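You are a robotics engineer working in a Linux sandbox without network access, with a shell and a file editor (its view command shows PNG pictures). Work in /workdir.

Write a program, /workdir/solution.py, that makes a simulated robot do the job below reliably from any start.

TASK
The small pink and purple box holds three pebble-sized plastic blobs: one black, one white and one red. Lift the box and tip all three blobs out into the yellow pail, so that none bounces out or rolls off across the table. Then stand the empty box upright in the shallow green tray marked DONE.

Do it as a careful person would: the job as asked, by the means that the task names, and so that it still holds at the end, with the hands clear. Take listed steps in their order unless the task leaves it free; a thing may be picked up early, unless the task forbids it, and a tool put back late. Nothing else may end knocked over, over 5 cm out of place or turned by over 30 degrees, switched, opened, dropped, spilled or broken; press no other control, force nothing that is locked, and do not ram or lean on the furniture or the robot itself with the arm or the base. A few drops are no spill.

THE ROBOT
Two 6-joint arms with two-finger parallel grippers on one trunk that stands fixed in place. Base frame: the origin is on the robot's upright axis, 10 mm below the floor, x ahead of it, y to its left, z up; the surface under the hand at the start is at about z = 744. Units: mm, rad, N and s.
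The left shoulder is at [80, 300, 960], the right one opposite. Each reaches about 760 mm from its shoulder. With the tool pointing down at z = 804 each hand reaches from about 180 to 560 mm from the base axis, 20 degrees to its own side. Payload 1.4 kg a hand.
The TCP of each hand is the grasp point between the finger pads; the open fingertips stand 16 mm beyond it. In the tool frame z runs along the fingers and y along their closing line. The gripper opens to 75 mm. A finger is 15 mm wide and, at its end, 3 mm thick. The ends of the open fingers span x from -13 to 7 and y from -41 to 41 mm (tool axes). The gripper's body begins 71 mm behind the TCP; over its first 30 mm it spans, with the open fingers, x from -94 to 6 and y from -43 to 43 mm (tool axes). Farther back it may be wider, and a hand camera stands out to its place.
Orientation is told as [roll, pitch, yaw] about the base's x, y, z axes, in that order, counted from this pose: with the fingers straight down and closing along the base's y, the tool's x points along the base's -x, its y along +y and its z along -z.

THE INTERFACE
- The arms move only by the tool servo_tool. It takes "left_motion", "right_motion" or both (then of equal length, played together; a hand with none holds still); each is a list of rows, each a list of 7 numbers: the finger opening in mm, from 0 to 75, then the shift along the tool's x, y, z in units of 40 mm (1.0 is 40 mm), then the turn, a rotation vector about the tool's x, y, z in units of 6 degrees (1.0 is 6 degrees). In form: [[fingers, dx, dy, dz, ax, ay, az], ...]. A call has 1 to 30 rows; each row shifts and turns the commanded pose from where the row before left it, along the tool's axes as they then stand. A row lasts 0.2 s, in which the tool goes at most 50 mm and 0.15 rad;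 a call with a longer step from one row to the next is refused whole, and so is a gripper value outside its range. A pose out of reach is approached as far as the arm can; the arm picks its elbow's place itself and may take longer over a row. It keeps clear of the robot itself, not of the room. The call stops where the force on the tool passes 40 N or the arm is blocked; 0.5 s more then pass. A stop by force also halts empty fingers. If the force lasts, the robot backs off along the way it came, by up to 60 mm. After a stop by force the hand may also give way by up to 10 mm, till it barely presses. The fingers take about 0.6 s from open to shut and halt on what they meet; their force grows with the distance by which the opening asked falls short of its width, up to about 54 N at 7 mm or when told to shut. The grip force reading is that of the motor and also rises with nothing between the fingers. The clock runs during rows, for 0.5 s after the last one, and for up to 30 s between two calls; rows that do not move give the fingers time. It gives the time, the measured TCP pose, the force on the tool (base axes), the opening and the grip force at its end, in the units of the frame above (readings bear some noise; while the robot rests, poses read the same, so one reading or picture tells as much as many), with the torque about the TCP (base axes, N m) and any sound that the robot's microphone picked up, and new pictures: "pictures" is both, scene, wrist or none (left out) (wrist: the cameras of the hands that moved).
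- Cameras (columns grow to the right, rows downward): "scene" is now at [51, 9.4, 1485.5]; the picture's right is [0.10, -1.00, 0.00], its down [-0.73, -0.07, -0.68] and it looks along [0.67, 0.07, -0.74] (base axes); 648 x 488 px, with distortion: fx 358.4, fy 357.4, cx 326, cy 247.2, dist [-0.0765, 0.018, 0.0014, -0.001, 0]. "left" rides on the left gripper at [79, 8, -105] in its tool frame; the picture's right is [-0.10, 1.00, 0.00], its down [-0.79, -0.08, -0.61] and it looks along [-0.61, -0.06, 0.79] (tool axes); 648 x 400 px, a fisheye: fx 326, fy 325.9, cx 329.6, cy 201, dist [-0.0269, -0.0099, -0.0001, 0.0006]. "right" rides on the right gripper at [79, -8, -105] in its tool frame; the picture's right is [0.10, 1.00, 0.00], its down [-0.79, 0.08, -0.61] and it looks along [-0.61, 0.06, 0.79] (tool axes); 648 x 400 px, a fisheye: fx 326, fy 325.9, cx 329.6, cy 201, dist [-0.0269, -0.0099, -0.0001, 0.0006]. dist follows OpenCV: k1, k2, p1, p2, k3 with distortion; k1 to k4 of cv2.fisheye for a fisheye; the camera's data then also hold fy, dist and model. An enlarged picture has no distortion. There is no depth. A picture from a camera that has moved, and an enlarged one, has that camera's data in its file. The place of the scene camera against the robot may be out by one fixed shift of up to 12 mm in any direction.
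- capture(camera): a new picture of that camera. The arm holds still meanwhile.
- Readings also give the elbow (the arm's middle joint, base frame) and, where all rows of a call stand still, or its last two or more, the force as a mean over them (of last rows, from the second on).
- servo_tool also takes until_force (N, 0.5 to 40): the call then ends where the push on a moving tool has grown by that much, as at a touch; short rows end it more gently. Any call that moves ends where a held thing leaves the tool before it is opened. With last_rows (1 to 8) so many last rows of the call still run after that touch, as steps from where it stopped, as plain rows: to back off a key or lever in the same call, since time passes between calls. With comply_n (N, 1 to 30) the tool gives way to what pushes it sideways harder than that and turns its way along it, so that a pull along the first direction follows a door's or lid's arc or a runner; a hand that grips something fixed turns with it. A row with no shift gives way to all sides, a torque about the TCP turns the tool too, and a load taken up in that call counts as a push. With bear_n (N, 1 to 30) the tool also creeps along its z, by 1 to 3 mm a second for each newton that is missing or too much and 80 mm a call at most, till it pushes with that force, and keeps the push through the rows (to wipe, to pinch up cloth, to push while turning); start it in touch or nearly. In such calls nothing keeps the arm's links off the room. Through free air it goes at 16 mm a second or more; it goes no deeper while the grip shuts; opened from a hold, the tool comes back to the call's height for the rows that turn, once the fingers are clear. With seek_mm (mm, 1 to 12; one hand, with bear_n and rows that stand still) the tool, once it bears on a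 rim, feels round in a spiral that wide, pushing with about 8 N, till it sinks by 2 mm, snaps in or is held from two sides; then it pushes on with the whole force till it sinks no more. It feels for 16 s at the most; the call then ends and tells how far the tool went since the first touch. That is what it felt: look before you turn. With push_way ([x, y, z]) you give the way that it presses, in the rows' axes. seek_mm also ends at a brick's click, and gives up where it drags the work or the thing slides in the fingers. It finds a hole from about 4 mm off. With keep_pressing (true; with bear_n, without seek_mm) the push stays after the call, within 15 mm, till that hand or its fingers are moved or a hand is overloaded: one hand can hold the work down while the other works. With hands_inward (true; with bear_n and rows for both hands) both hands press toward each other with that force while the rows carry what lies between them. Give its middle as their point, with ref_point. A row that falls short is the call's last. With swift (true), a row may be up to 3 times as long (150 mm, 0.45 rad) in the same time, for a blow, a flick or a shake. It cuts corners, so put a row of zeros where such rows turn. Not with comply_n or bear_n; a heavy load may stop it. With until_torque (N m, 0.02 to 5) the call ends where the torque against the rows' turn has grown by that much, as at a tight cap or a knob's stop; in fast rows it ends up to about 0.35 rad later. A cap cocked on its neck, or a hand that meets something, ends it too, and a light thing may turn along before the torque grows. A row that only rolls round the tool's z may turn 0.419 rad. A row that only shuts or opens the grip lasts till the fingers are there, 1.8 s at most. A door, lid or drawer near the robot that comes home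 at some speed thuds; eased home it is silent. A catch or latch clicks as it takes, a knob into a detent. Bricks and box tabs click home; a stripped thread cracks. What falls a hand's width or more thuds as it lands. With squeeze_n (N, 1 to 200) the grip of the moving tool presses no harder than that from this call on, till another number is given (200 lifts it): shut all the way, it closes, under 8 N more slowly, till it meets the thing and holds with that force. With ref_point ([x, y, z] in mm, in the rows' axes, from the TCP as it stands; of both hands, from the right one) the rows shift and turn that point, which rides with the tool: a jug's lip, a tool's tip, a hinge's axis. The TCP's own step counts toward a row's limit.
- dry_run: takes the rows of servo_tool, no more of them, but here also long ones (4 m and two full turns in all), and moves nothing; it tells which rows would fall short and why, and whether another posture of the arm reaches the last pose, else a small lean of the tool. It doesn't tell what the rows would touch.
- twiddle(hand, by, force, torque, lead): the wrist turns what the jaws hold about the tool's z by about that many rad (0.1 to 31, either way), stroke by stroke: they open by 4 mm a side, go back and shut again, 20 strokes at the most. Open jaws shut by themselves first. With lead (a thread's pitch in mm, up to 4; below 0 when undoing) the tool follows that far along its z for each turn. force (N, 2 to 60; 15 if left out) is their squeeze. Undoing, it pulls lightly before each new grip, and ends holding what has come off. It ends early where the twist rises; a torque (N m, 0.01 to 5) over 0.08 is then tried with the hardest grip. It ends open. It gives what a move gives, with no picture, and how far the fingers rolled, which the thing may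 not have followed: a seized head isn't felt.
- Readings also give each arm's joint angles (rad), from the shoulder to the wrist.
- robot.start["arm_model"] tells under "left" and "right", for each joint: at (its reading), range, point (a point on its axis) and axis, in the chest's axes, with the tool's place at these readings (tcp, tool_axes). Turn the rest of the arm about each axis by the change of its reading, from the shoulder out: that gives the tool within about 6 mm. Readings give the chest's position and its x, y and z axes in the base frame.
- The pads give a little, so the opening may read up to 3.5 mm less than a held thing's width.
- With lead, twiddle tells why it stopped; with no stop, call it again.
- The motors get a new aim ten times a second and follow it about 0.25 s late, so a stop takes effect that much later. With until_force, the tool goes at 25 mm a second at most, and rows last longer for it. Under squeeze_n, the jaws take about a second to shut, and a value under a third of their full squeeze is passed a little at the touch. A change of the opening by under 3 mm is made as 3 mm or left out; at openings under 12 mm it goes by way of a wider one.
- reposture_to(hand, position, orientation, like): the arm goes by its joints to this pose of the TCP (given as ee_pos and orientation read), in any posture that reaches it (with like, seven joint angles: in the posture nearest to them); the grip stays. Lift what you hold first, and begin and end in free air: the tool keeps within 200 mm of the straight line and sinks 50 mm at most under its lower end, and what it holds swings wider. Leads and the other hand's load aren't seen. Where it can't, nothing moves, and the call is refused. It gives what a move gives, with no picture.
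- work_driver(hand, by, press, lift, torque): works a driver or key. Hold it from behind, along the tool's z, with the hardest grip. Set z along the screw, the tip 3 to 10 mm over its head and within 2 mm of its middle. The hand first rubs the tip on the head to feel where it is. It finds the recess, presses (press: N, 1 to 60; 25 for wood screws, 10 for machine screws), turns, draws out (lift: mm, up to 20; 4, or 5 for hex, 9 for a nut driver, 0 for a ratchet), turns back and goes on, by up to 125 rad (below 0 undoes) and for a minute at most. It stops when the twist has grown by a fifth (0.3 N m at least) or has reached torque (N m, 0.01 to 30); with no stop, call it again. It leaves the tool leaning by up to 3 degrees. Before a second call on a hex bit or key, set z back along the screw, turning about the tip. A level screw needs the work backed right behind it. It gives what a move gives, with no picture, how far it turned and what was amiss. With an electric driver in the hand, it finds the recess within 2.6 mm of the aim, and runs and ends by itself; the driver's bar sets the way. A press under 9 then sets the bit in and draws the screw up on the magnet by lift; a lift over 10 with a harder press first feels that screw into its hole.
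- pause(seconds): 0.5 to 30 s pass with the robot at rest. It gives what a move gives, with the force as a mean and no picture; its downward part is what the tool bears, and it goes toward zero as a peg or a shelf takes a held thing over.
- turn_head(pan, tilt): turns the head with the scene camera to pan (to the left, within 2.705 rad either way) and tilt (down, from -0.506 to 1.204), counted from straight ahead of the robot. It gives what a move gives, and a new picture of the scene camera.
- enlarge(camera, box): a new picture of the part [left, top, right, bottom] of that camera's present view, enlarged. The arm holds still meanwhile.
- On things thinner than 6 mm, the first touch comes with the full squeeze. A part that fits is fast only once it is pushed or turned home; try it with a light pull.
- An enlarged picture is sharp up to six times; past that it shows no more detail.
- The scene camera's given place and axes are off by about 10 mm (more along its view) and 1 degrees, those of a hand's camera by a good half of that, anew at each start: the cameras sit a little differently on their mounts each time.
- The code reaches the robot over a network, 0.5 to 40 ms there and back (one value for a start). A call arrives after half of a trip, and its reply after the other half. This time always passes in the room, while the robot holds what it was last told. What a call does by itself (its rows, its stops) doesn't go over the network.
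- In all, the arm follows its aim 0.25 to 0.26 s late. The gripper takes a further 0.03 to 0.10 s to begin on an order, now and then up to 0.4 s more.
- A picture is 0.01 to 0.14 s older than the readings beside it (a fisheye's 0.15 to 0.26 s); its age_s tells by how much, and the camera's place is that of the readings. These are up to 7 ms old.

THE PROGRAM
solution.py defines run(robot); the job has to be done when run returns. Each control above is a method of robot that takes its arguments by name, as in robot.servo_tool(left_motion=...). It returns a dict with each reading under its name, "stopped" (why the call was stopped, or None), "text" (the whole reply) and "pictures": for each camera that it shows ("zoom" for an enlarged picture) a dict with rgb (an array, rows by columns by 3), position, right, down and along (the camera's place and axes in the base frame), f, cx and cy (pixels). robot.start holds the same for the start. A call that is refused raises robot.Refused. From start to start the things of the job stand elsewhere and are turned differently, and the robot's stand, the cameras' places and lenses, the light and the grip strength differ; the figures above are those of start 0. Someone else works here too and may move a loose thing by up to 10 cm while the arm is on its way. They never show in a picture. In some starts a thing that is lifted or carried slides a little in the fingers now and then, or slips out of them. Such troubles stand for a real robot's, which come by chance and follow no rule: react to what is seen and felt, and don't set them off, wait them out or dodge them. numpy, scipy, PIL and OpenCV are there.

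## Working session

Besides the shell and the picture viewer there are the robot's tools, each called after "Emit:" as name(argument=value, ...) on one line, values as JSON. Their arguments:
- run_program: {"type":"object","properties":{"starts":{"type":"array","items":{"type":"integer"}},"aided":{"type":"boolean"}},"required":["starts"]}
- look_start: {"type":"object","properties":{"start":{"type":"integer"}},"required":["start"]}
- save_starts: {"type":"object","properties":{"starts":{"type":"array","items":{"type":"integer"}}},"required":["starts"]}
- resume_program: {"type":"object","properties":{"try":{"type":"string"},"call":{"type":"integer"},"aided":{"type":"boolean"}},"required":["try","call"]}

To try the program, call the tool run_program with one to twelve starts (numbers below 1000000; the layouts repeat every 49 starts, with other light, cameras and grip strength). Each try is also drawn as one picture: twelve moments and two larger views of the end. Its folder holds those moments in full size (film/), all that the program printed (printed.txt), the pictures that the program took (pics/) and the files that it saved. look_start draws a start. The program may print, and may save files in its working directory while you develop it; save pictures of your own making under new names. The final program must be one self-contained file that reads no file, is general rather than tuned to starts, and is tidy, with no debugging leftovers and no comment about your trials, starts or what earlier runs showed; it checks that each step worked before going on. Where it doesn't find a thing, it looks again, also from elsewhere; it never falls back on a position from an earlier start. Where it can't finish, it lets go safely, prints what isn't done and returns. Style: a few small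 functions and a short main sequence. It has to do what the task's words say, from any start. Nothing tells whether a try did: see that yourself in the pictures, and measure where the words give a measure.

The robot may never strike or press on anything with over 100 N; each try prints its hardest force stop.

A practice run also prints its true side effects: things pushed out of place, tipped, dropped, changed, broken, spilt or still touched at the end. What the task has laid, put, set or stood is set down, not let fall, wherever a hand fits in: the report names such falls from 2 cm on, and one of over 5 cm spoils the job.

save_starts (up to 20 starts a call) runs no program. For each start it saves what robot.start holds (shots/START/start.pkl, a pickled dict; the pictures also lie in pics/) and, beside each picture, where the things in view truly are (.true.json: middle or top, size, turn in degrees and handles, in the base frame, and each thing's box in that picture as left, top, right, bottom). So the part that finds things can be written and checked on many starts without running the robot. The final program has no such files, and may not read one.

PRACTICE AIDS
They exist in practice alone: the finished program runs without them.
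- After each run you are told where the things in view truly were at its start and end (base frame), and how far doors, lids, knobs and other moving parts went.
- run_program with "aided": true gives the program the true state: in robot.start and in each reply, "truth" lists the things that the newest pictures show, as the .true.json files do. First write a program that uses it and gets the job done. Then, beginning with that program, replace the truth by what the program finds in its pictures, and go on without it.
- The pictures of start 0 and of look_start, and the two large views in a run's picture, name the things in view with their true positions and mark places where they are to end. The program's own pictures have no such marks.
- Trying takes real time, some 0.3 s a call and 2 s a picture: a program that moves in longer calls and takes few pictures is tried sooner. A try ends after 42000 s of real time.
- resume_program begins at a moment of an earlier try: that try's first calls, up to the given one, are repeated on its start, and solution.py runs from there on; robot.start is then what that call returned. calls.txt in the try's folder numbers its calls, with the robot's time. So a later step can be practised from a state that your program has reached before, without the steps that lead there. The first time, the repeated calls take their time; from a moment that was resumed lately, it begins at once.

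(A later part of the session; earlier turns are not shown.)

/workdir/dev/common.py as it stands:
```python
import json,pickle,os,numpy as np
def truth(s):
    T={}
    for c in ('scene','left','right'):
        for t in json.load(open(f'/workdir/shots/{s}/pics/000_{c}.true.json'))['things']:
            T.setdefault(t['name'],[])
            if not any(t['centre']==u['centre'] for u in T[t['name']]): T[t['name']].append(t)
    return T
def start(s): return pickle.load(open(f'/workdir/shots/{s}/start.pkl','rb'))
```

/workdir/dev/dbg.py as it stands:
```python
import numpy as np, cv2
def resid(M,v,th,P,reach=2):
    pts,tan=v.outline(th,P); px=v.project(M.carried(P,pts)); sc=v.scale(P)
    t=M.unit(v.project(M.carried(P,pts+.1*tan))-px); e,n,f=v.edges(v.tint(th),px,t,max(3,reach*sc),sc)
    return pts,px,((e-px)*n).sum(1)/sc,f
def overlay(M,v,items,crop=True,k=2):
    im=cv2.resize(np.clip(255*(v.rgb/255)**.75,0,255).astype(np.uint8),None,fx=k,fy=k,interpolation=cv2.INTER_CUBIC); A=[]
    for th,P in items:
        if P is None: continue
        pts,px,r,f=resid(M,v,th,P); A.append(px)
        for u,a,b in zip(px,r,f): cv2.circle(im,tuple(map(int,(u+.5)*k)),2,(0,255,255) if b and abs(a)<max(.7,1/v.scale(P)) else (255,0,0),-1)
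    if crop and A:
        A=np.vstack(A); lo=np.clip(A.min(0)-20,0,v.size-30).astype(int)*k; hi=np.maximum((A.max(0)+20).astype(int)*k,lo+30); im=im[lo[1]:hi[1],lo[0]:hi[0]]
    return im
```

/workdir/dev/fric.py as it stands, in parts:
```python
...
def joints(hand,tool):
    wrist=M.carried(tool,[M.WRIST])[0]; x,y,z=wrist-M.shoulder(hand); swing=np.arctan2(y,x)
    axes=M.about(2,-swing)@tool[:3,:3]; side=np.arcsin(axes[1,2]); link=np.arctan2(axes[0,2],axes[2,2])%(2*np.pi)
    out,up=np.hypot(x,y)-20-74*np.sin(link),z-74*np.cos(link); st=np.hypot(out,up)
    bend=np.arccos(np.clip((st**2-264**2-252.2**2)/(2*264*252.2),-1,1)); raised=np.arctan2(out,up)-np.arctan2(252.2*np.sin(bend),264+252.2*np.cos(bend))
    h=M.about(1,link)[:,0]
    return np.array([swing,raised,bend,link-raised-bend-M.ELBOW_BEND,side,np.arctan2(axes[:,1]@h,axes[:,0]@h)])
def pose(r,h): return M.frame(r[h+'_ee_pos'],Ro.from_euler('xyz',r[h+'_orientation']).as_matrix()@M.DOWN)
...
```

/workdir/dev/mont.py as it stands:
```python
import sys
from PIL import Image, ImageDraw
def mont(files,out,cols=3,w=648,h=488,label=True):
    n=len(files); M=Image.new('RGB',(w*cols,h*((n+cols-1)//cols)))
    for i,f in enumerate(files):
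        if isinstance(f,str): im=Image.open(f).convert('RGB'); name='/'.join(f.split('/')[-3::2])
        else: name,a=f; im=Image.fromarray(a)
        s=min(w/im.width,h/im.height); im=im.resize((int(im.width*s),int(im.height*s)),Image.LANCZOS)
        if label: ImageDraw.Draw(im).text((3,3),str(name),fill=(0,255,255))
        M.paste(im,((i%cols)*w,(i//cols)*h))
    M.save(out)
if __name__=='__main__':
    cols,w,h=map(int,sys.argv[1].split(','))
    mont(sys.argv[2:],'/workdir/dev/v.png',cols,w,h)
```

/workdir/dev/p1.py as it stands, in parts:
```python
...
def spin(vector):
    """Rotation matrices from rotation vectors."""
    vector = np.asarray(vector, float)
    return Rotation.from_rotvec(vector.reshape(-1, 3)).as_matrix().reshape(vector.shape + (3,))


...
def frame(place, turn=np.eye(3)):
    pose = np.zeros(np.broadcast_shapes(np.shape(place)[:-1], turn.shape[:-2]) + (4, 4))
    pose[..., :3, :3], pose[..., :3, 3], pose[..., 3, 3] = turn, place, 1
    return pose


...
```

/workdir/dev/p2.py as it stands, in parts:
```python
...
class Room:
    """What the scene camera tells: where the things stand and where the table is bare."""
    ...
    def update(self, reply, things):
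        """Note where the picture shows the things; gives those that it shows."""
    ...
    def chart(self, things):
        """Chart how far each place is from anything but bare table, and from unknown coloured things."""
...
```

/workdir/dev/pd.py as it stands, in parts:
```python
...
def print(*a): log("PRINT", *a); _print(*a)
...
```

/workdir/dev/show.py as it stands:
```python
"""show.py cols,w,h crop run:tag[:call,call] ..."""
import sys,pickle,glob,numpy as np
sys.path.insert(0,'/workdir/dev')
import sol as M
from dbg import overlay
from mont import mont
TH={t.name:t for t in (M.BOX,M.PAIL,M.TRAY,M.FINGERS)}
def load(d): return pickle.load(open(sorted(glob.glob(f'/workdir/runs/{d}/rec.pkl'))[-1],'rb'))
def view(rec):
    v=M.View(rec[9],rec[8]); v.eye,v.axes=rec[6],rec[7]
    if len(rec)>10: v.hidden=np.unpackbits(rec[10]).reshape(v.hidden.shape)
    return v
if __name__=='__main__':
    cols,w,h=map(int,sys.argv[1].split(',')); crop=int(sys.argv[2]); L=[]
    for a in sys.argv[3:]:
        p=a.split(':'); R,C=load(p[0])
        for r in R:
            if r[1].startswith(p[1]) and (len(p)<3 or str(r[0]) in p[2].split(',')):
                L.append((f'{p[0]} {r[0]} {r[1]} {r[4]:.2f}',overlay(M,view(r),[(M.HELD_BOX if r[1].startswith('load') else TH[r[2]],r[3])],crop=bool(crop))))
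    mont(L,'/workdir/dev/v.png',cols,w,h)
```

Emit:
run_program(starts=[6,7,8,9,10,11], aided=true)

```text
start 6: the program ran to its end; ended at 183 s after 104 calls; force stops 0; side effects: none; picture: runs/011_start6/film.png
truly, at the start (base frame, mm): small printed box middle [503.0, 319.0, 745.0], turned 2.0 degrees; small pail middle [593.0, 87.0, 777.0], turned -144.0 degrees; purge blob middle [503.0, 319.0, 737.0], turned -88.0 degrees; purge blob middle [526.0, 320.0, 737.0], turned -88.0 degrees; print tray middle [526.0, -144.0, 741.0], turned -79.0 degrees; open printer console cover middle [518.0, 458.0, 813.0], turned to -0.0 degrees (shut 0.0, open 150.0); open printer stop button middle [540.0, 431.0, 771.0], slid to -0.0 (shut 0.0, open 3.0); flexi lizard middle [660.0, -293.0, 735.0], turned -88.0 degrees; green flexi lizard first link middle [659.0, -264.0, 732.0], turned to 0.0 degrees (shut 0.0, open 28.0); green flexi lizard second link middle [659.0, -243.0, 731.0], turned to -0.0 degrees (shut 0.0, open 28.0); green flexi lizard third link middle [658.0, -222.0, 731.0], turned to -0.0 degrees (shut 0.0, open 28.0); build plate middle [579.0, 674.0, 825.0], turned -84.0 degrees; green flexi lizard fourth link middle [658.0, -201.0, 730.0], turned to 0.0 degrees (shut 0.0, open 28.0); open printer bed middle [586.0, 675.0, 811.0], slid to -0.0 (shut 0.0, open 160.0); green flexi lizard fifth link middle [657.0, -180.0, 730.0], turned to -0.0 degrees (shut 0.0, open 28.0); print tray middle [685.0, -446.0, 741.0], turned -88.0 degrees
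truly, at the end (base frame, mm): small printed box middle [525.0, -148.0, 749.0], turned 101.0 degrees; small pail middle [593.0, 87.0, 777.0], turned -144.0 degrees; print tray middle [526.0, -144.0, 741.0], turned -79.0 degrees; open printer console cover middle [518.0, 458.0, 813.0], turned to -0.0 degrees (shut 0.0, open 150.0); doll shoe middle [653.0, 407.0, 762.0], turned -88.0 degrees; open printer print head middle [673.0, 535.0, 957.0], slid to 148.0 (shut 0.0, open 150.0)
truly, parts that move: open printer console cover turns from 0 (shut) to 150 (open) degrees: -0 at the start, -0 to -0 on the way, -0 at the end; open printer stop button slides from 0 (shut) to 3 (open) mm: -0 at the start, -0 to -0 on the way, -0 at the end; green flexi lizard first link turns from 0 (shut) to 28 (open) degrees: 0 at the start, 0 to 0 on the way, 0 at the end; green flexi lizard second link turns from 0 (shut) to 28 (open) degrees: -0 at the start, -0 to -0 on the way, -0 at the end; green flexi lizard third link turns from 0 (shut) to 28 (open) degrees: -0 at the start, -0 to -0 on the way, -0 at the end; green flexi lizard fourth link turns from 0 (shut) to 28 (open) degrees: 0 at the start, 0 to 0 on the way, 0 at the end; open printer bed slides from 0 (shut) to 160 (open) mm: -0 at the start, -0 to -0 on the way, -0 at the end; green flexi lizard fifth link turns from 0 (shut) to 28 (open) degrees: -0 at the start, -0 to -0 on the way, -0 at the end

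start 7: the program ran to its end; ended at 215 s after 129 calls; force stops 0; side effects: none; picture: runs/011_start7/film.png
truly, at the start (base frame, mm): small printed box middle [421.0, 367.0, 750.0], turned 7.0 degrees; small pail middle [721.0, 305.0, 781.0], turned -44.0 degrees; purge blob middle [421.0, 367.0, 742.0], turned -83.0 degrees; purge blob middle [444.0, 369.0, 742.0], turned -83.0 degrees; purge blob middle [400.0, 364.0, 742.0], turned -83.0 degrees; print tray middle [400.0, -32.0, 746.0], turned -52.0 degrees; open printer start button middle [448.0, 482.0, 803.0], slid to -0.0 (shut 0.0, open 3.0); open printer stop button middle [448.0, 482.0, 776.0], slid to -0.0 (shut 0.0, open 3.0); open printer console cover middle [423.0, 507.0, 817.0], turned to -0.0 degrees (shut 0.0, open 150.0); doll shoe middle [563.0, 468.0, 767.0], turned -83.0 degrees; flexi lizard middle [633.0, -229.0, 739.0], turned -83.0 degrees; printed tray middle [592.0, 474.0, 762.0], turned -77.0 degrees; green flexi lizard first link middle [630.0, -200.0, 736.0], turned to 0.0 degrees (shut 0.0, open 28.0); green flexi lizard second link middle [627.0, -179.0, 736.0], turned to -0.0 degrees (shut 0.0, open 28.0); green flexi lizard third link middle [625.0, -158.0, 735.0], turned to -0.0 degrees (shut 0.0, open 28.0); doll shoe middle [621.0, 481.0, 767.0], turned -83.0 degrees
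truly, at the end (base frame, mm): small printed box middle [405.0, -37.0, 754.0], turned -52.0 degrees; small pail middle [720.0, 305.0, 781.0], turned -44.0 degrees; print tray middle [400.0, -32.0, 746.0], turned -52.0 degrees; open printer console cover middle [423.0, 507.0, 817.0], turned to -0.0 degrees (shut 0.0, open 150.0); doll shoe middle [563.0, 465.0, 767.0], turned -81.0 degrees; open printer print head middle [571.0, 597.0, 961.0], slid to 148.0 (shut 0.0, open 150.0); printed tray middle [592.0, 470.0, 762.0], turned -76.0 degrees; build plate middle [465.0, 728.0, 830.0], turned -79.0 degrees; doll shoe middle [622.0, 478.0, 767.0], turned -82.0 degrees; open printer bed middle [472.0, 729.0, 815.0], slid to -0.0 (shut 0.0, open 160.0)
truly, parts that move: open printer start button slides from 0 (shut) to 3 (open) mm: -0 at the start, -0 to -0 on the way, -0 at the end; open printer stop button slides from 0 (shut) to 3 (open) mm: -0 at the start, -0 to -0 on the way, -0 at the end; open printer console cover turns from 0 (shut) to 150 (open) degrees: -0 at the start, -0 to -0 on the way, -0 at the end; green flexi lizard first link turns from 0 (shut) to 28 (open) degrees: 0 at the start, 0 to 0 on the way, 0 at the end; green flexi lizard second link turns from 0 (shut) to 28 (open) degrees: -0 at the start, -0 to -0 on the way, -0 at the end; green flexi lizard third link turns from 0 (shut) to 28 (open) degrees: -0 at the start, -0 to -0 on the way, -0 at the end; green flexi lizard fourth link turns from 0 (shut) to 28 (open) degrees: 0 at the start, 0 to 0 on the way, 0 at the end; green flexi lizard fifth link turns from 0 (shut) to 28 (open) degrees: -0 at the start, -0 to -0 on the way, -0 at the end

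start 8: the program ran to its end; ended at 14 s after 12 calls; force stops 0; side effects: none; picture: runs/011_start8/film.png
truly, at the start (base frame, mm): small printed box middle [505.0, 217.0, 746.0], turned -4.0 degrees; small pail middle [723.0, 108.0, 777.0], turned -136.0 degrees; purge blob middle [505.0, 217.0, 738.0], turned -94.0 degrees; purge blob middle [528.0, 215.0, 738.0], turned -94.0 degrees; purge blob middle [484.0, 218.0, 738.0], turned -94.0 degrees; print tray middle [524.0, -193.0, 742.0], turned 123.0 degrees; open printer console cover middle [534.0, 354.0, 814.0], turned to -0.0 degrees (shut 0.0, open 150.0); open printer start button middle [553.0, 325.0, 799.0], slid to -0.0 (shut 0.0, open 3.0); open printer file dial middle [546.0, 370.0, 785.0], turned to 0.0 degrees (shut 0.0, open 120.0); open printer stop button middle [553.0, 325.0, 772.0], slid to -0.0 (shut 0.0, open 3.0); green flexi lizard fourth link middle [608.0, -316.0, 731.0], turned to 0.0 degrees (shut 0.0, open 28.0); green flexi lizard third link middle [607.0, -337.0, 732.0], turned to -0.0 degrees (shut 0.0, open 28.0); green flexi lizard fifth link middle [610.0, -295.0, 731.0], turned to -0.0 degrees (shut 0.0, open 28.0); green flexi lizard second link middle [605.0, -358.0, 732.0], turned to -0.0 degrees (shut 0.0, open 28.0); green flexi lizard first link middle [604.0, -379.0, 733.0], turned to 0.0 degrees (shut 0.0, open 28.0); flexi lizard middle [602.0, -408.0, 736.0], turned -94.0 degrees
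truly, at the end (base frame, mm): small printed box middle [505.0, 217.0, 746.0], turned -4.0 degrees; small pail middle [723.0, 108.0, 777.0], turned -136.0 degrees; purge blob middle [505.0, 217.0, 738.0], turned -94.0 degrees; purge blob middle [528.0, 215.0, 738.0], turned -94.0 degrees; purge blob middle [484.0, 218.0, 738.0], turned -94.0 degrees; print tray middle [524.0, -193.0, 742.0], turned 123.0 degrees; open printer console cover middle [534.0, 354.0, 814.0], turned to -0.0 degrees (shut 0.0, open 150.0); flexi lizard middle [602.0, -408.0, 736.0], turned -94.0 degrees; green flexi lizard first link middle [604.0, -379.0, 733.0], turned to 0.0 degrees (shut 0.0, open 28.0); green flexi lizard second link middle [605.0, -358.0, 732.0], turned to -0.0 degrees (shut 0.0, open 28.0); green flexi lizard third link middle [607.0, -337.0, 732.0], turned to -0.0 degrees (shut 0.0, open 28.0); green flexi lizard fourth link middle [608.0, -316.0, 731.0], turned to 0.0 degrees (shut 0.0, open 28.0); build plate middle [616.0, 563.0, 826.0], turned -90.0 degrees; green flexi lizard fifth link middle [610.0, -295.0, 731.0], turned to -0.0 degrees (shut 0.0, open 28.0); open printer bed middle [623.0, 563.0, 811.0], slid to -0.0 (shut 0.0, open 160.0); print tray middle [611.0, -562.0, 742.0], turned -94.0 degrees
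truly, parts that move: open printer console cover turns from 0 (shut) to 150 (open) degrees: -0 at the start, -0 to -0 on the way, -0 at the end; open printer start button slides from 0 (shut) to 3 (open) mm: -0 at the start, -0 to -0 on the way, -0 at the end; open printer file dial turns from 0 (shut) to 120 (open) degrees: 0 at the start, 0 to 0 on the way, 0 at the end; open printer stop button slides from 0 (shut) to 3 (open) mm: -0 at the start, -0 to -0 on the way, -0 at the end; green flexi lizard fourth link turns from 0 (shut) to 28 (open) degrees: 0 at the start, 0 to 0 on the way, 0 at the end; green flexi lizard third link turns from 0 (shut) to 28 (open) degrees: -0 at the start, -0 to -0 on the way, -0 at the end; green flexi lizard fifth link turns from 0 (shut) to 28 (open) degrees: -0 at the start, -0 to -0 on the way, -0 at the end; green flexi lizard second link turns from 0 (shut) to 28 (open) degrees: -0 at the start, -0 to -0 on the way, -0 at the end
Setback: neither arm reaches there
Setback: neither arm reaches there
Setback: neither arm reaches there
Setback: neither arm reaches there
Setback: neither arm reaches there
Not done: the blobs are not all in the pail, and the box is not in the tray.

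start 9: the program ran to its end; ended at 181 s after 99 calls; force stops 0; side effects: none; picture: runs/011_start9/film.png
truly, at the start (base frame, mm): small printed box middle [543.0, 209.0, 753.0], turned -6.0 degrees; small pail middle [621.0, 47.0, 784.0], turned -68.0 degrees; purge blob middle [543.0, 208.0, 745.0], turned -96.0 degrees; purge blob middle [565.0, 206.0, 745.0], turned -96.0 degrees; print tray middle [408.0, -300.0, 749.0], turned 85.0 degrees; open printer console cover middle [576.0, 345.0, 821.0], turned to -0.0 degrees (shut 0.0, open 150.0); open printer start button middle [594.0, 315.0, 806.0], slid to -0.0 (shut 0.0, open 3.0); open printer stop button middle [594.0, 315.0, 779.0], slid to -0.0 (shut 0.0, open 3.0); green flexi lizard fourth link middle [627.0, -328.0, 738.0], turned to 0.0 degrees (shut 0.0, open 28.0); green flexi lizard fifth link middle [629.0, -307.0, 738.0], turned to -0.0 degrees (shut 0.0, open 28.0); green flexi lizard third link middle [624.0, -349.0, 739.0], turned to -0.0 degrees (shut 0.0, open 28.0); green flexi lizard second link middle [622.0, -370.0, 739.0], turned to -0.0 degrees (shut 0.0, open 28.0); green flexi lizard first link middle [620.0, -391.0, 740.0], turned to 0.0 degrees (shut 0.0, open 28.0); flexi lizard middle [617.0, -419.0, 743.0], turned -96.0 degrees; doll shoe middle [703.0, 275.0, 770.0], turned -96.0 degrees; small pail wire handle middle [597.0, 37.0, 790.0], turned to -0.0 degrees (shut 0.0, open 138.0)
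truly, at the end (base frame, mm): small printed box middle [408.0, -301.0, 757.0], turned -95.0 degrees; small pail middle [623.0, 46.0, 784.0], turned -67.0 degrees; print tray middle [408.0, -300.0, 749.0], turned 85.0 degrees; open printer console cover middle [576.0, 345.0, 821.0], turned to -0.0 degrees (shut 0.0, open 150.0); flexi lizard middle [617.0, -419.0, 743.0], turned -96.0 degrees; green flexi lizard first link middle [620.0, -391.0, 740.0], turned to 0.0 degrees (shut 0.0, open 28.0); green flexi lizard second link middle [622.0, -370.0, 739.0], turned to -0.0 degrees (shut 0.0, open 28.0); green flexi lizard third link middle [624.0, -349.0, 739.0], turned to -0.0 degrees (shut 0.0, open 28.0); green flexi lizard fourth link middle [627.0, -328.0, 738.0], turned to 0.0 degrees (shut 0.0, open 28.0); green flexi lizard fifth link middle [629.0, -307.0, 738.0], turned to -0.0 degrees (shut 0.0, open 28.0)
truly, parts that move: open printer console cover turns from 0 (shut) to 150 (open) degrees: -0 at the start, -0 to -0 on the way, -0 at the end; open printer start button slides from 0 (shut) to 3 (open) mm: -0 at the start, -0 to -0 on the way, -0 at the end; open printer stop button slides from 0 (shut) to 3 (open) mm: -0 at the start, -0 to -0 on the way, -0 at the end; green flexi lizard fourth link turns from 0 (shut) to 28 (open) degrees: 0 at the start, 0 to 0 on the way, 0 at the end; green flexi lizard fifth link turns from 0 (shut) to 28 (open) degrees: -0 at the start, -0 to -0 on the way, -0 at the end; green flexi lizard third link turns from 0 (shut) to 28 (open) degrees: -0 at the start, -0 to -0 on the way, -0 at the end; green flexi lizard second link turns from 0 (shut) to 28 (open) degrees: -0 at the start, -0 to -0 on the way, -0 at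 the end; green flexi lizard first link turns from 0 (shut) to 28 (open) degrees: 0 at the start, 0 to 0 on the way, 0 at the end

start 10: the program ran to its end; ended at 180 s after 104 calls; force stops 0; side effects: none; picture: runs/011_start10/film.png
truly, at the start (base frame, mm): small printed box middle [421.0, 309.0, 750.0], turned 6.0 degrees; small pail middle [655.0, 220.0, 781.0], turned 90.0 degrees; purge blob middle [421.0, 309.0, 742.0], turned -84.0 degrees; purge blob middle [444.0, 311.0, 742.0], turned -84.0 degrees; purge blob middle [400.0, 307.0, 742.0], turned -84.0 degrees; print tray middle [447.0, -108.0, 746.0], turned 44.0 degrees; open printer console cover middle [426.0, 449.0, 818.0], turned to -0.0 degrees (shut 0.0, open 150.0); doll shoe middle [565.0, 407.0, 767.0], turned -84.0 degrees; printed tray middle [594.0, 413.0, 762.0], turned -78.0 degrees; flexi lizard middle [623.0, -290.0, 740.0], turned -84.0 degrees; green flexi lizard first link middle [620.0, -262.0, 737.0], turned to 0.0 degrees (shut 0.0, open 28.0); green flexi lizard second link middle [617.0, -241.0, 736.0], turned to -0.0 degrees (shut 0.0, open 28.0); green flexi lizard third link middle [615.0, -220.0, 736.0], turned to -0.0 degrees (shut 0.0, open 28.0); green flexi lizard fourth link middle [613.0, -199.0, 735.0], turned to 0.0 degrees (shut 0.0, open 28.0); doll shoe middle [623.0, 419.0, 767.0], turned -84.0 degrees; green flexi lizard fifth link middle [611.0, -178.0, 735.0], turned to -0.0 degrees (shut 0.0, open 28.0)
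truly, at the end (base frame, mm): small printed box middle [448.0, -107.0, 754.0], turned 44.0 degrees; small pail middle [655.0, 220.0, 781.0], turned 90.0 degrees; print tray middle [447.0, -108.0, 746.0], turned 44.0 degrees; open printer console cover middle [426.0, 449.0, 818.0], turned to -0.0 degrees (shut 0.0, open 150.0); open printer file dial middle [435.0, 467.0, 789.0], turned to 0.0 degrees (shut 0.0, open 120.0); open printer print head middle [575.0, 537.0, 962.0], slid to 148.0 (shut 0.0, open 150.0); doll shoe middle [564.0, 405.0, 767.0], turned -84.0 degrees; build plate middle [472.0, 669.0, 830.0], turned -80.0 degrees; open printer bed middle [479.0, 670.0, 816.0], slid to -0.0 (shut 0.0, open 160.0); printed tray middle [593.0, 410.0, 762.0], turned -78.0 degrees; doll shoe middle [623.0, 417.0, 767.0], turned -84.0 degrees; flexi lizard middle [623.0, -290.0, 740.0], turned -84.0 degrees; open printer middle [530.0, 651.0, 969.0], turned -80.0 degrees; green flexi lizard first link middle [620.0, -262.0, 737.0], turned to 0.0 degrees (shut 0.0, open 28.0); print head cable middle [557.0, 716.0, 978.0]
truly, parts that move: open printer console cover turns from 0 (shut) to 150 (open) degrees: -0 at the start, -0 to -0 on the way, -0 at the end; green flexi lizard first link turns from 0 (shut) to 28 (open) degrees: 0 at the start, 0 to 0 on the way, 0 at the end; green flexi lizard second link turns from 0 (shut) to 28 (open) degrees: -0 at the start, -0 to -0 on the way, -0 at the end; green flexi lizard third link turns from 0 (shut) to 28 (open) degrees: -0 at the start, -0 to -0 on the way, -0 at the end; green flexi lizard fourth link turns from 0 (shut) to 28 (open) degrees: 0 at the start, 0 to 0 on the way, 0 at the end; green flexi lizard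 fifth link turns from 0 (shut) to 28 (open) degrees: -0 at the start, -0 to -0 on the way, -0 at the end; open printer print head slides from 0 (shut) to 150 (open) mm: 148 at the start, 148 to 148 on the way, 148 at the end; open printer bed slides from 0 (shut) to 160 (open) mm: -0 at the start, -0 to -0 on the way, -0 at the end

start 11: the program ran to its end; ended at 179 s after 99 calls; force stops 0; side effects: none; picture: runs/011_start11/film.png
truly, at the start (base frame, mm): small printed box middle [448.0, 255.0, 753.0], turned -1.0 degrees; small pail middle [555.0, 89.0, 784.0], turned 1.0 degrees; purge blob middle [448.0, 254.0, 745.0], turned -91.0 degrees; purge blob middle [471.0, 254.0, 745.0], turned -91.0 degrees; purge blob middle [427.0, 254.0, 745.0], turned -91.0 degrees; print tray middle [522.0, -103.0, 749.0], turned -159.0 degrees; open printer console cover middle [468.0, 393.0, 821.0], turned to -0.0 degrees (shut 0.0, open 150.0); green flexi lizard third link middle [582.0, -293.0, 739.0], turned to -0.0 degrees (shut 0.0, open 28.0); green flexi lizard second link middle [582.0, -314.0, 739.0], turned to -0.0 degrees (shut 0.0, open 28.0); green flexi lizard fourth link middle [582.0, -272.0, 738.0], turned to 0.0 degrees (shut 0.0, open 28.0); green flexi lizard first link middle [581.0, -335.0, 740.0], turned to 0.0 degrees (shut 0.0, open 28.0); doll shoe middle [601.0, 336.0, 770.0], turned -91.0 degrees; green flexi lizard fifth link middle [582.0, -251.0, 738.0], turned to -0.0 degrees (shut 0.0, open 28.0); flexi lizard middle [581.0, -364.0, 743.0], turned -91.0 degrees; printed tray middle [631.0, 339.0, 765.0], turned -85.0 degrees; doll shoe middle [661.0, 342.0, 770.0], turned -91.0 degrees
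truly, at the end (base frame, mm): small printed box middle [524.0, -100.0, 757.0], turned -159.0 degrees; small pail middle [555.0, 89.0, 784.0], turned 1.0 degrees; print tray middle [522.0, -103.0, 749.0], turned -159.0 degrees; open printer console cover middle [468.0, 393.0, 821.0], turned to -0.0 degrees (shut 0.0, open 150.0); build plate middle [538.0, 606.0, 833.0], turned -87.0 degrees; open printer bed middle [545.0, 607.0, 818.0], slid to -0.0 (shut 0.0, open 160.0); open printer print head middle [626.0, 463.0, 965.0], slid to 148.0 (shut 0.0, open 150.0); flexi lizard middle [581.0, -364.0, 743.0], turned -91.0 degrees; green flexi lizard first link middle [581.0, -335.0, 740.0], turned to 0.0 degrees (shut 0.0, open 28.0); doll shoe middle [601.0, 336.0, 770.0], turned -91.0 degrees; green flexi lizard second link middle [582.0, -314.0, 739.0], turned to -0.0 degrees (shut 0.0, open 28.0); green flexi lizard third link middle [582.0, -293.0, 739.0], turned to -0.0 degrees (shut 0.0, open 28.0); green flexi lizard fourth link middle [582.0, -272.0, 738.0], turned to 0.0 degrees (shut 0.0, open 28.0); green flexi lizard fifth link middle [582.0, -251.0, 738.0], turned to -0.0 degrees (shut 0.0, open 28.0); print tray middle [600.0, -517.0, 749.0], turned -91.0 degrees; printed tray middle [631.0, 339.0, 765.0], turned -85.0 degrees
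truly, parts that move: open printer console cover turns from 0 (shut) to 150 (open) degrees: -0 at the start, -0 to -0 on the way, -0 at the end; green flexi lizard third link turns from 0 (shut) to 28 (open) degrees: -0 at the start, -0 to -0 on the way, -0 at the end; green flexi lizard second link turns from 0 (shut) to 28 (open) degrees: -0 at the start, -0 to -0 on the way, -0 at the end; green flexi lizard fourth link turns from 0 (shut) to 28 (open) degrees: 0 at the start, 0 to 0 on the way, 0 at the end; green flexi lizard first link turns from 0 (shut) to 28 (open) degrees: 0 at the start, 0 to 0 on the way, 0 at the end; green flexi lizard fifth link turns from 0 (shut) to 28 (open) degrees: -0 at the start, -0 to -0 on the way, -0 at the end; open printer bed slides from 0 (shut) to 160 (open) mm: -0 at the start, -0 to -0 on the way, -0 at the end; open printer print head slides from 0 (shut) to 150 (open) mm: 148 at the start, 148 to 148 on the way, 148 at the end
```

```bash
cd /workdir && cat > dev/moved.py <<'E'
import sys; sys.path.insert(0,'/workdir/dev')
import numpy as np
from show import load
for d in sys.argv[1:]:
    R,C=load(d); last={}
    for i,(n,k,r) in enumerate(C,1):
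        for t in r.get('truth',[]):
            if t['name'] in('small printed box','purge blob','doll shoe') or 'handle' in t['name']: continue
            c=np.array(t['centre']); L=last.setdefault(t['name'],[])
            m=[e for e in L if np.linalg.norm(e[1]-c)<(25 if t['name'] not in('small pail','print tray') else 130)]
            if not m: L.append([i,c]); continue
            if np.linalg.norm(m[0][1]-c)>=1: print(d,t['name'],'calls',m[0][0],i,c-m[0][1])
            m[0][:]=[i,c]
E
python3 dev/moved.py 011_start{6,7,9,10,11}; python3 dev/pour.py 011_start{6,7,9} | grep -v "tilt [5-7]. "| cut -c1-100; grep "take\|route\|PRINT\|touch" runs/011_start7/log.txt | cut -c1-100;  grep "take\|route\|PRINT\|touch" runs/011_start10/log.txt | head -4
```

```text
011_start7 printed tray calls 9 10 [0. 1. 0.]
011_start7 printed tray calls 13 14 [ 0. -5.  0.]
011_start7 printed tray calls 34 35 [3. 1. 0.]
011_start7 printed tray calls 39 40 [-2. -1.  0.]
011_start7 printed tray calls 40 41 [-1.  0.  0.]
011_start7 small pail calls 84 85 [-1.  0.  0.]
011_start9 small pail calls 62 63 [ 2. -1.  0.]
011_start10 printed tray calls 11 12 [0. 1. 0.]
011_start10 printed tray calls 12 13 [ 0. -4.  0.]
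011_start10 printed tray calls 15 16 [-1.  0.  0.]
011_start6
  44 tilt 80 lip [ 7. -3. 28.] LOOK pail-based 77 reading 82 est lip [ 3. -1. 31.] 
  49 tilt 93 lip [25. -2. 10.] LOOK pail-based 90 reading 95 est lip [22.  1. 13.] 
  51 tilt 97 lip [23. -0. 14.]  
  52 tilt 100 lip [23.  0. 14.]  
  53 tilt 100 lip [23.  0. 14.] LOOK pail-based 97 reading 102 est lip [21.  2. 16.] 
  54 tilt 102 lip [25.  0. 17.]  
  55 tilt 104 lip [25. -1. 21.]  
  56 tilt 106 lip [27. -2. 19.]  thud, thud
  57 tilt 106 lip [27. -2. 19.] LOOK pail-based 101 reading 108 est lip [27. -2. 20.] thud
  58 tilt 110 lip [23. -5. 14.]  
  59 tilt 112 lip [22. -4. 11.]  
  60 tilt 113 lip [21. -2. 12.]  
  61 tilt 113 lip [21. -2. 12.] LOOK pail-based 109 reading 113 est lip [21. -3. 14.] 
  62 tilt 113 lip [21. -0.  9.]  
  63 tilt 114 lip [21.  1.  9.]  
  64 tilt 117 lip [21.  1.  9.]  
  65 tilt 117 lip [21.  2.  8.] LOOK pail-based 97 reading 101 est lip [ 4.  1. 11.] 
  66 tilt 119 lip [22.  1.  7.]  
  67 tilt 122 lip [22. -0.  8.]  
011_start7
  71 tilt 80 lip [15.  7. 30.] LOOK pail-based 79 reading 84 est lip [13.  8. 32.] 
  74 tilt 91 lip [25.  4. 13.] LOOK pail-based 90 reading 95 est lip [27.  4. 16.] 
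  77 tilt 97 lip [20. -0. 10.]  
  78 tilt 97 lip [20. -0. 10.] LOOK pail-based 78 reading 82 est lip [11. -1. 32.] 
  79 tilt 99 lip [21. -1. 15.]  
  80 tilt 102 lip [22. -1. 21.]  
  81 tilt 104 lip [24. -1. 18.]  
  82 tilt 104 lip [24. -1. 18.] LOOK pail-based 89 reading 94 est lip [11. -2. 27.] 
  83 tilt 105 lip [20. -1. 10.]  
  84 tilt 107 lip [22. -0.  9.]  thud
  85 tilt 109 lip [23. -0. 10.]  thud
  86 tilt 109 lip [23. -0. 10.] LOOK pail-based 88 reading 92 est lip [ 2. -1. 18.] 
  87 tilt 110 lip [20. -0.  5.]  
  88 tilt 112 lip [20. -0.  7.]  
  89 tilt 114 lip [21. -0.  3.]  
  90 tilt 114 lip [21. -0.  3.] LOOK pail-based 132 reading 137 est lip [35. -3. -9.] 
  91 tilt 118 lip [20. -0.  4.]  
  92 tilt 120 lip [22. -1.  7.]  
011_start9
  42 tilt 84 lip [-5. -2. 33.] LOOK pail-based 82 reading 80 est lip [-5. -1. 33.] 
  44 tilt 92 lip [19.  0. 16.] LOOK pail-based 89 reading 88 est lip [18.  2. 16.] 
  46 tilt 96 lip [21.  2. 13.]  
  47 tilt 98 lip [22.  2. 16.]  
  48 tilt 98 lip [22.  2. 16.] LOOK pail-based 96 reading 94 est lip [21.  4. 14.] 
  49 tilt 101 lip [22. -2. 14.]  
  50 tilt 102 lip [22. -2. 14.]  
  51 tilt 105 lip [22. -3. 13.]  
  52 tilt 105 lip [22. -3. 13.] LOOK pail-based 101 reading 99 est lip [23. -3. 15.] 
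  53 tilt 106 lip [20. -2. 10.]  
  54 tilt 107 lip [19. -2.  9.]  
  55 tilt 109 lip [18. -2. 11.]  
  56 tilt 109 lip [18. -2. 11.] LOOK pail-based 89 reading 86 est lip [ 4. -3. 19.] 
  57 tilt 111 lip [20. -1. 11.]  
  58 tilt 113 lip [20.  0.  9.]  
  59 tilt 115 lip [20.  0. 11.]  
  60 tilt 115 lip [20.  0. 11.] LOOK pail-based 98 reading 92 est lip [ 2. -1. 17.] 
  61 tilt 115 lip [19.  1.  4.]  
  62 tilt 117 lip [19.  1.  4.]  
[4] take left -15 2.3 direct 2.3 relay 2.6
[4] route left 0.0 0.0 0.0 0.5 0.7 0.0
[20] route left 0.0 0.0 0.0 0.5 0.7 0.0
[24] touch [7.1 1.4 7.8] [-6.2, -1.4, 4.8]
[29] take left -15 1.9 direct 1.9 relay 2.3
[29] route left 0.0 0.0 0.0 0.5 0.7 0.0
[45] route left 0.0 0.0 0.0 0.5 0.7 0.0
[49] touch [ 8.  -1.1  0.9] [-4.0, -1.5, 4.3]
[54] take left -15 1.9 direct 1.9 relay 2.7
[54] route left 0.0 0.0 0.0 0.5 0.7 0.0
[65] route left -120.0 0.0 0.0 0.5 0.7 0.8
[95] route left -60.0 0.0 0.0 0.5 0.7 0.0
[99] touch [ 5.1 -1.9 -5.9] [-6.2, 0.6, 3.7]
[104] take left 10 0.1 direct 0.1 relay 0.4
[104] route left 0.0 0.0 0.0 0.5 0.7 0.1
[116] route left 0.0 0.0 70.0 0.5 0.7 0.0
[123] touch [ 1.2 -1.7  1.8] [3.1, -3.1, 4.0]
[4] take left -25 2.9 direct 2.9 relay 1.1
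[4] route left 0.0 0.0 0.0 0.5 0.2 1.1
[19] route left -60.0 60.0 0.0 0.1 0.7 0.7
[23] touch [ 6.5 -2.6 -1.3] [-1.4, 1.0, 4.4]
```

```bash
cd /workdir && cat > dev/t.py <<'E'
import sys,glob; sys.path.insert(0,'/workdir/dev')
from fric import *
from mont import mont
import cv2
np.set_printoptions(precision=2,suppress=True,sign=' ')
L=[]
for d in sorted(glob.glob('/workdir/runs/01[01]_*')):
    d=d.split('/')[-1]; R,C=load(d); s=int(d.split('start')[1]); o=[]
    for h in ('left','right'):
        cmd=pose(start(s),h); q0=joints(h,cmd); D=[];E=[]
        for n,k,r in C:
            if h+'_motion' not in k: continue
            if 'bear_n' in k: break
            for row in np.array(k[h+'_motion']): cmd=cmd@M.frame(row[1:4]*40,M.spin(row[4:]*6*M.DEG))
            q=joints(h,pose(r,h))
            if len(k[h+'_motion'])<10: D.append(np.degrees(q-q0)); E.append(np.degrees(q-joints(h,cmd)))
            q0=q
        D,E=np.array(D),np.array(E)
        if len(D)>4: o.append(np.array([[np.median(E[D[:,j]*sg>.3,j]) for sg in (1,-1)] for j in (1,2,3)]).ravel())
    print(s,*o)
    r=[r for r in R if r[1]=='scene'][0]; room=M.Room(None); room.update({'pictures':{'scene':r[9]}},(M.BOX,M.PAIL,M.TRAY)); room.chart((M.BOX,M.PAIL,M.TRAY))
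    im=np.clip(255*((np.exp(room.top)-12)/255).clip(0)**.7,0,255).astype(np.uint8)
    for m,c in ((room.bare>0,(0,255,255)),(room.clutter==0,(255,0,0)),(room.bare>54,(255,255,0))): cv2.drawContours(im,cv2.findContours(np.uint8(m),cv2.RETR_LIST,cv2.CHAIN_APPROX_NONE)[0],-1,c,1)
    L.append((s,np.ascontiguousarray(im[::-1,::-1])))
mont(L[:9],'/workdir/dev/v.png',3,560,324)
E
python3 dev/t.py 2>/dev/null
```

```text
2 [-0.61  1.09 -0.15  0.52  0.01  0.17] [-0.7   1.12 -0.26  0.31  0.28  0.3 ]
3 [-0.67  1.07 -0.55  0.18  0.02  0.41] [-0.68  1.25 -0.5   0.26  0.06  0.7 ]
4 [-0.79  1.08 -0.42  0.26 -0.13  0.04] [-0.55  1.1  -0.25  0.66 -0.45  0.48]
5 [-0.48  0.95 -0.18  0.29 -0.21  0.37] [-0.6   0.84 -0.09  0.21 -0.08  0.31]
10 [-1.64 -3.16 -1.93  0.28 -0.48  4.4 ] [-0.86  0.95 -0.16  0.6   0.28  0.11]
11 [-0.54  0.74 -0.19  0.3  -0.4   0.26] [-0.64  0.93 -0.3   0.46 -0.31  0.37]
6 [-0.61  0.94 -0.48  0.39  0.16  0.37] [-0.43  0.88 -0.06 -0.74  0.1   0.2 ]
7 [-1.15  0.83 -0.48  0.55 -0.19  1.59]
8
9 [-0.65  0.95  0.05  0.17  0.01 -0.1 ] [-0.47  1.22 -0.55  0.17 -0.22  0.49]
```

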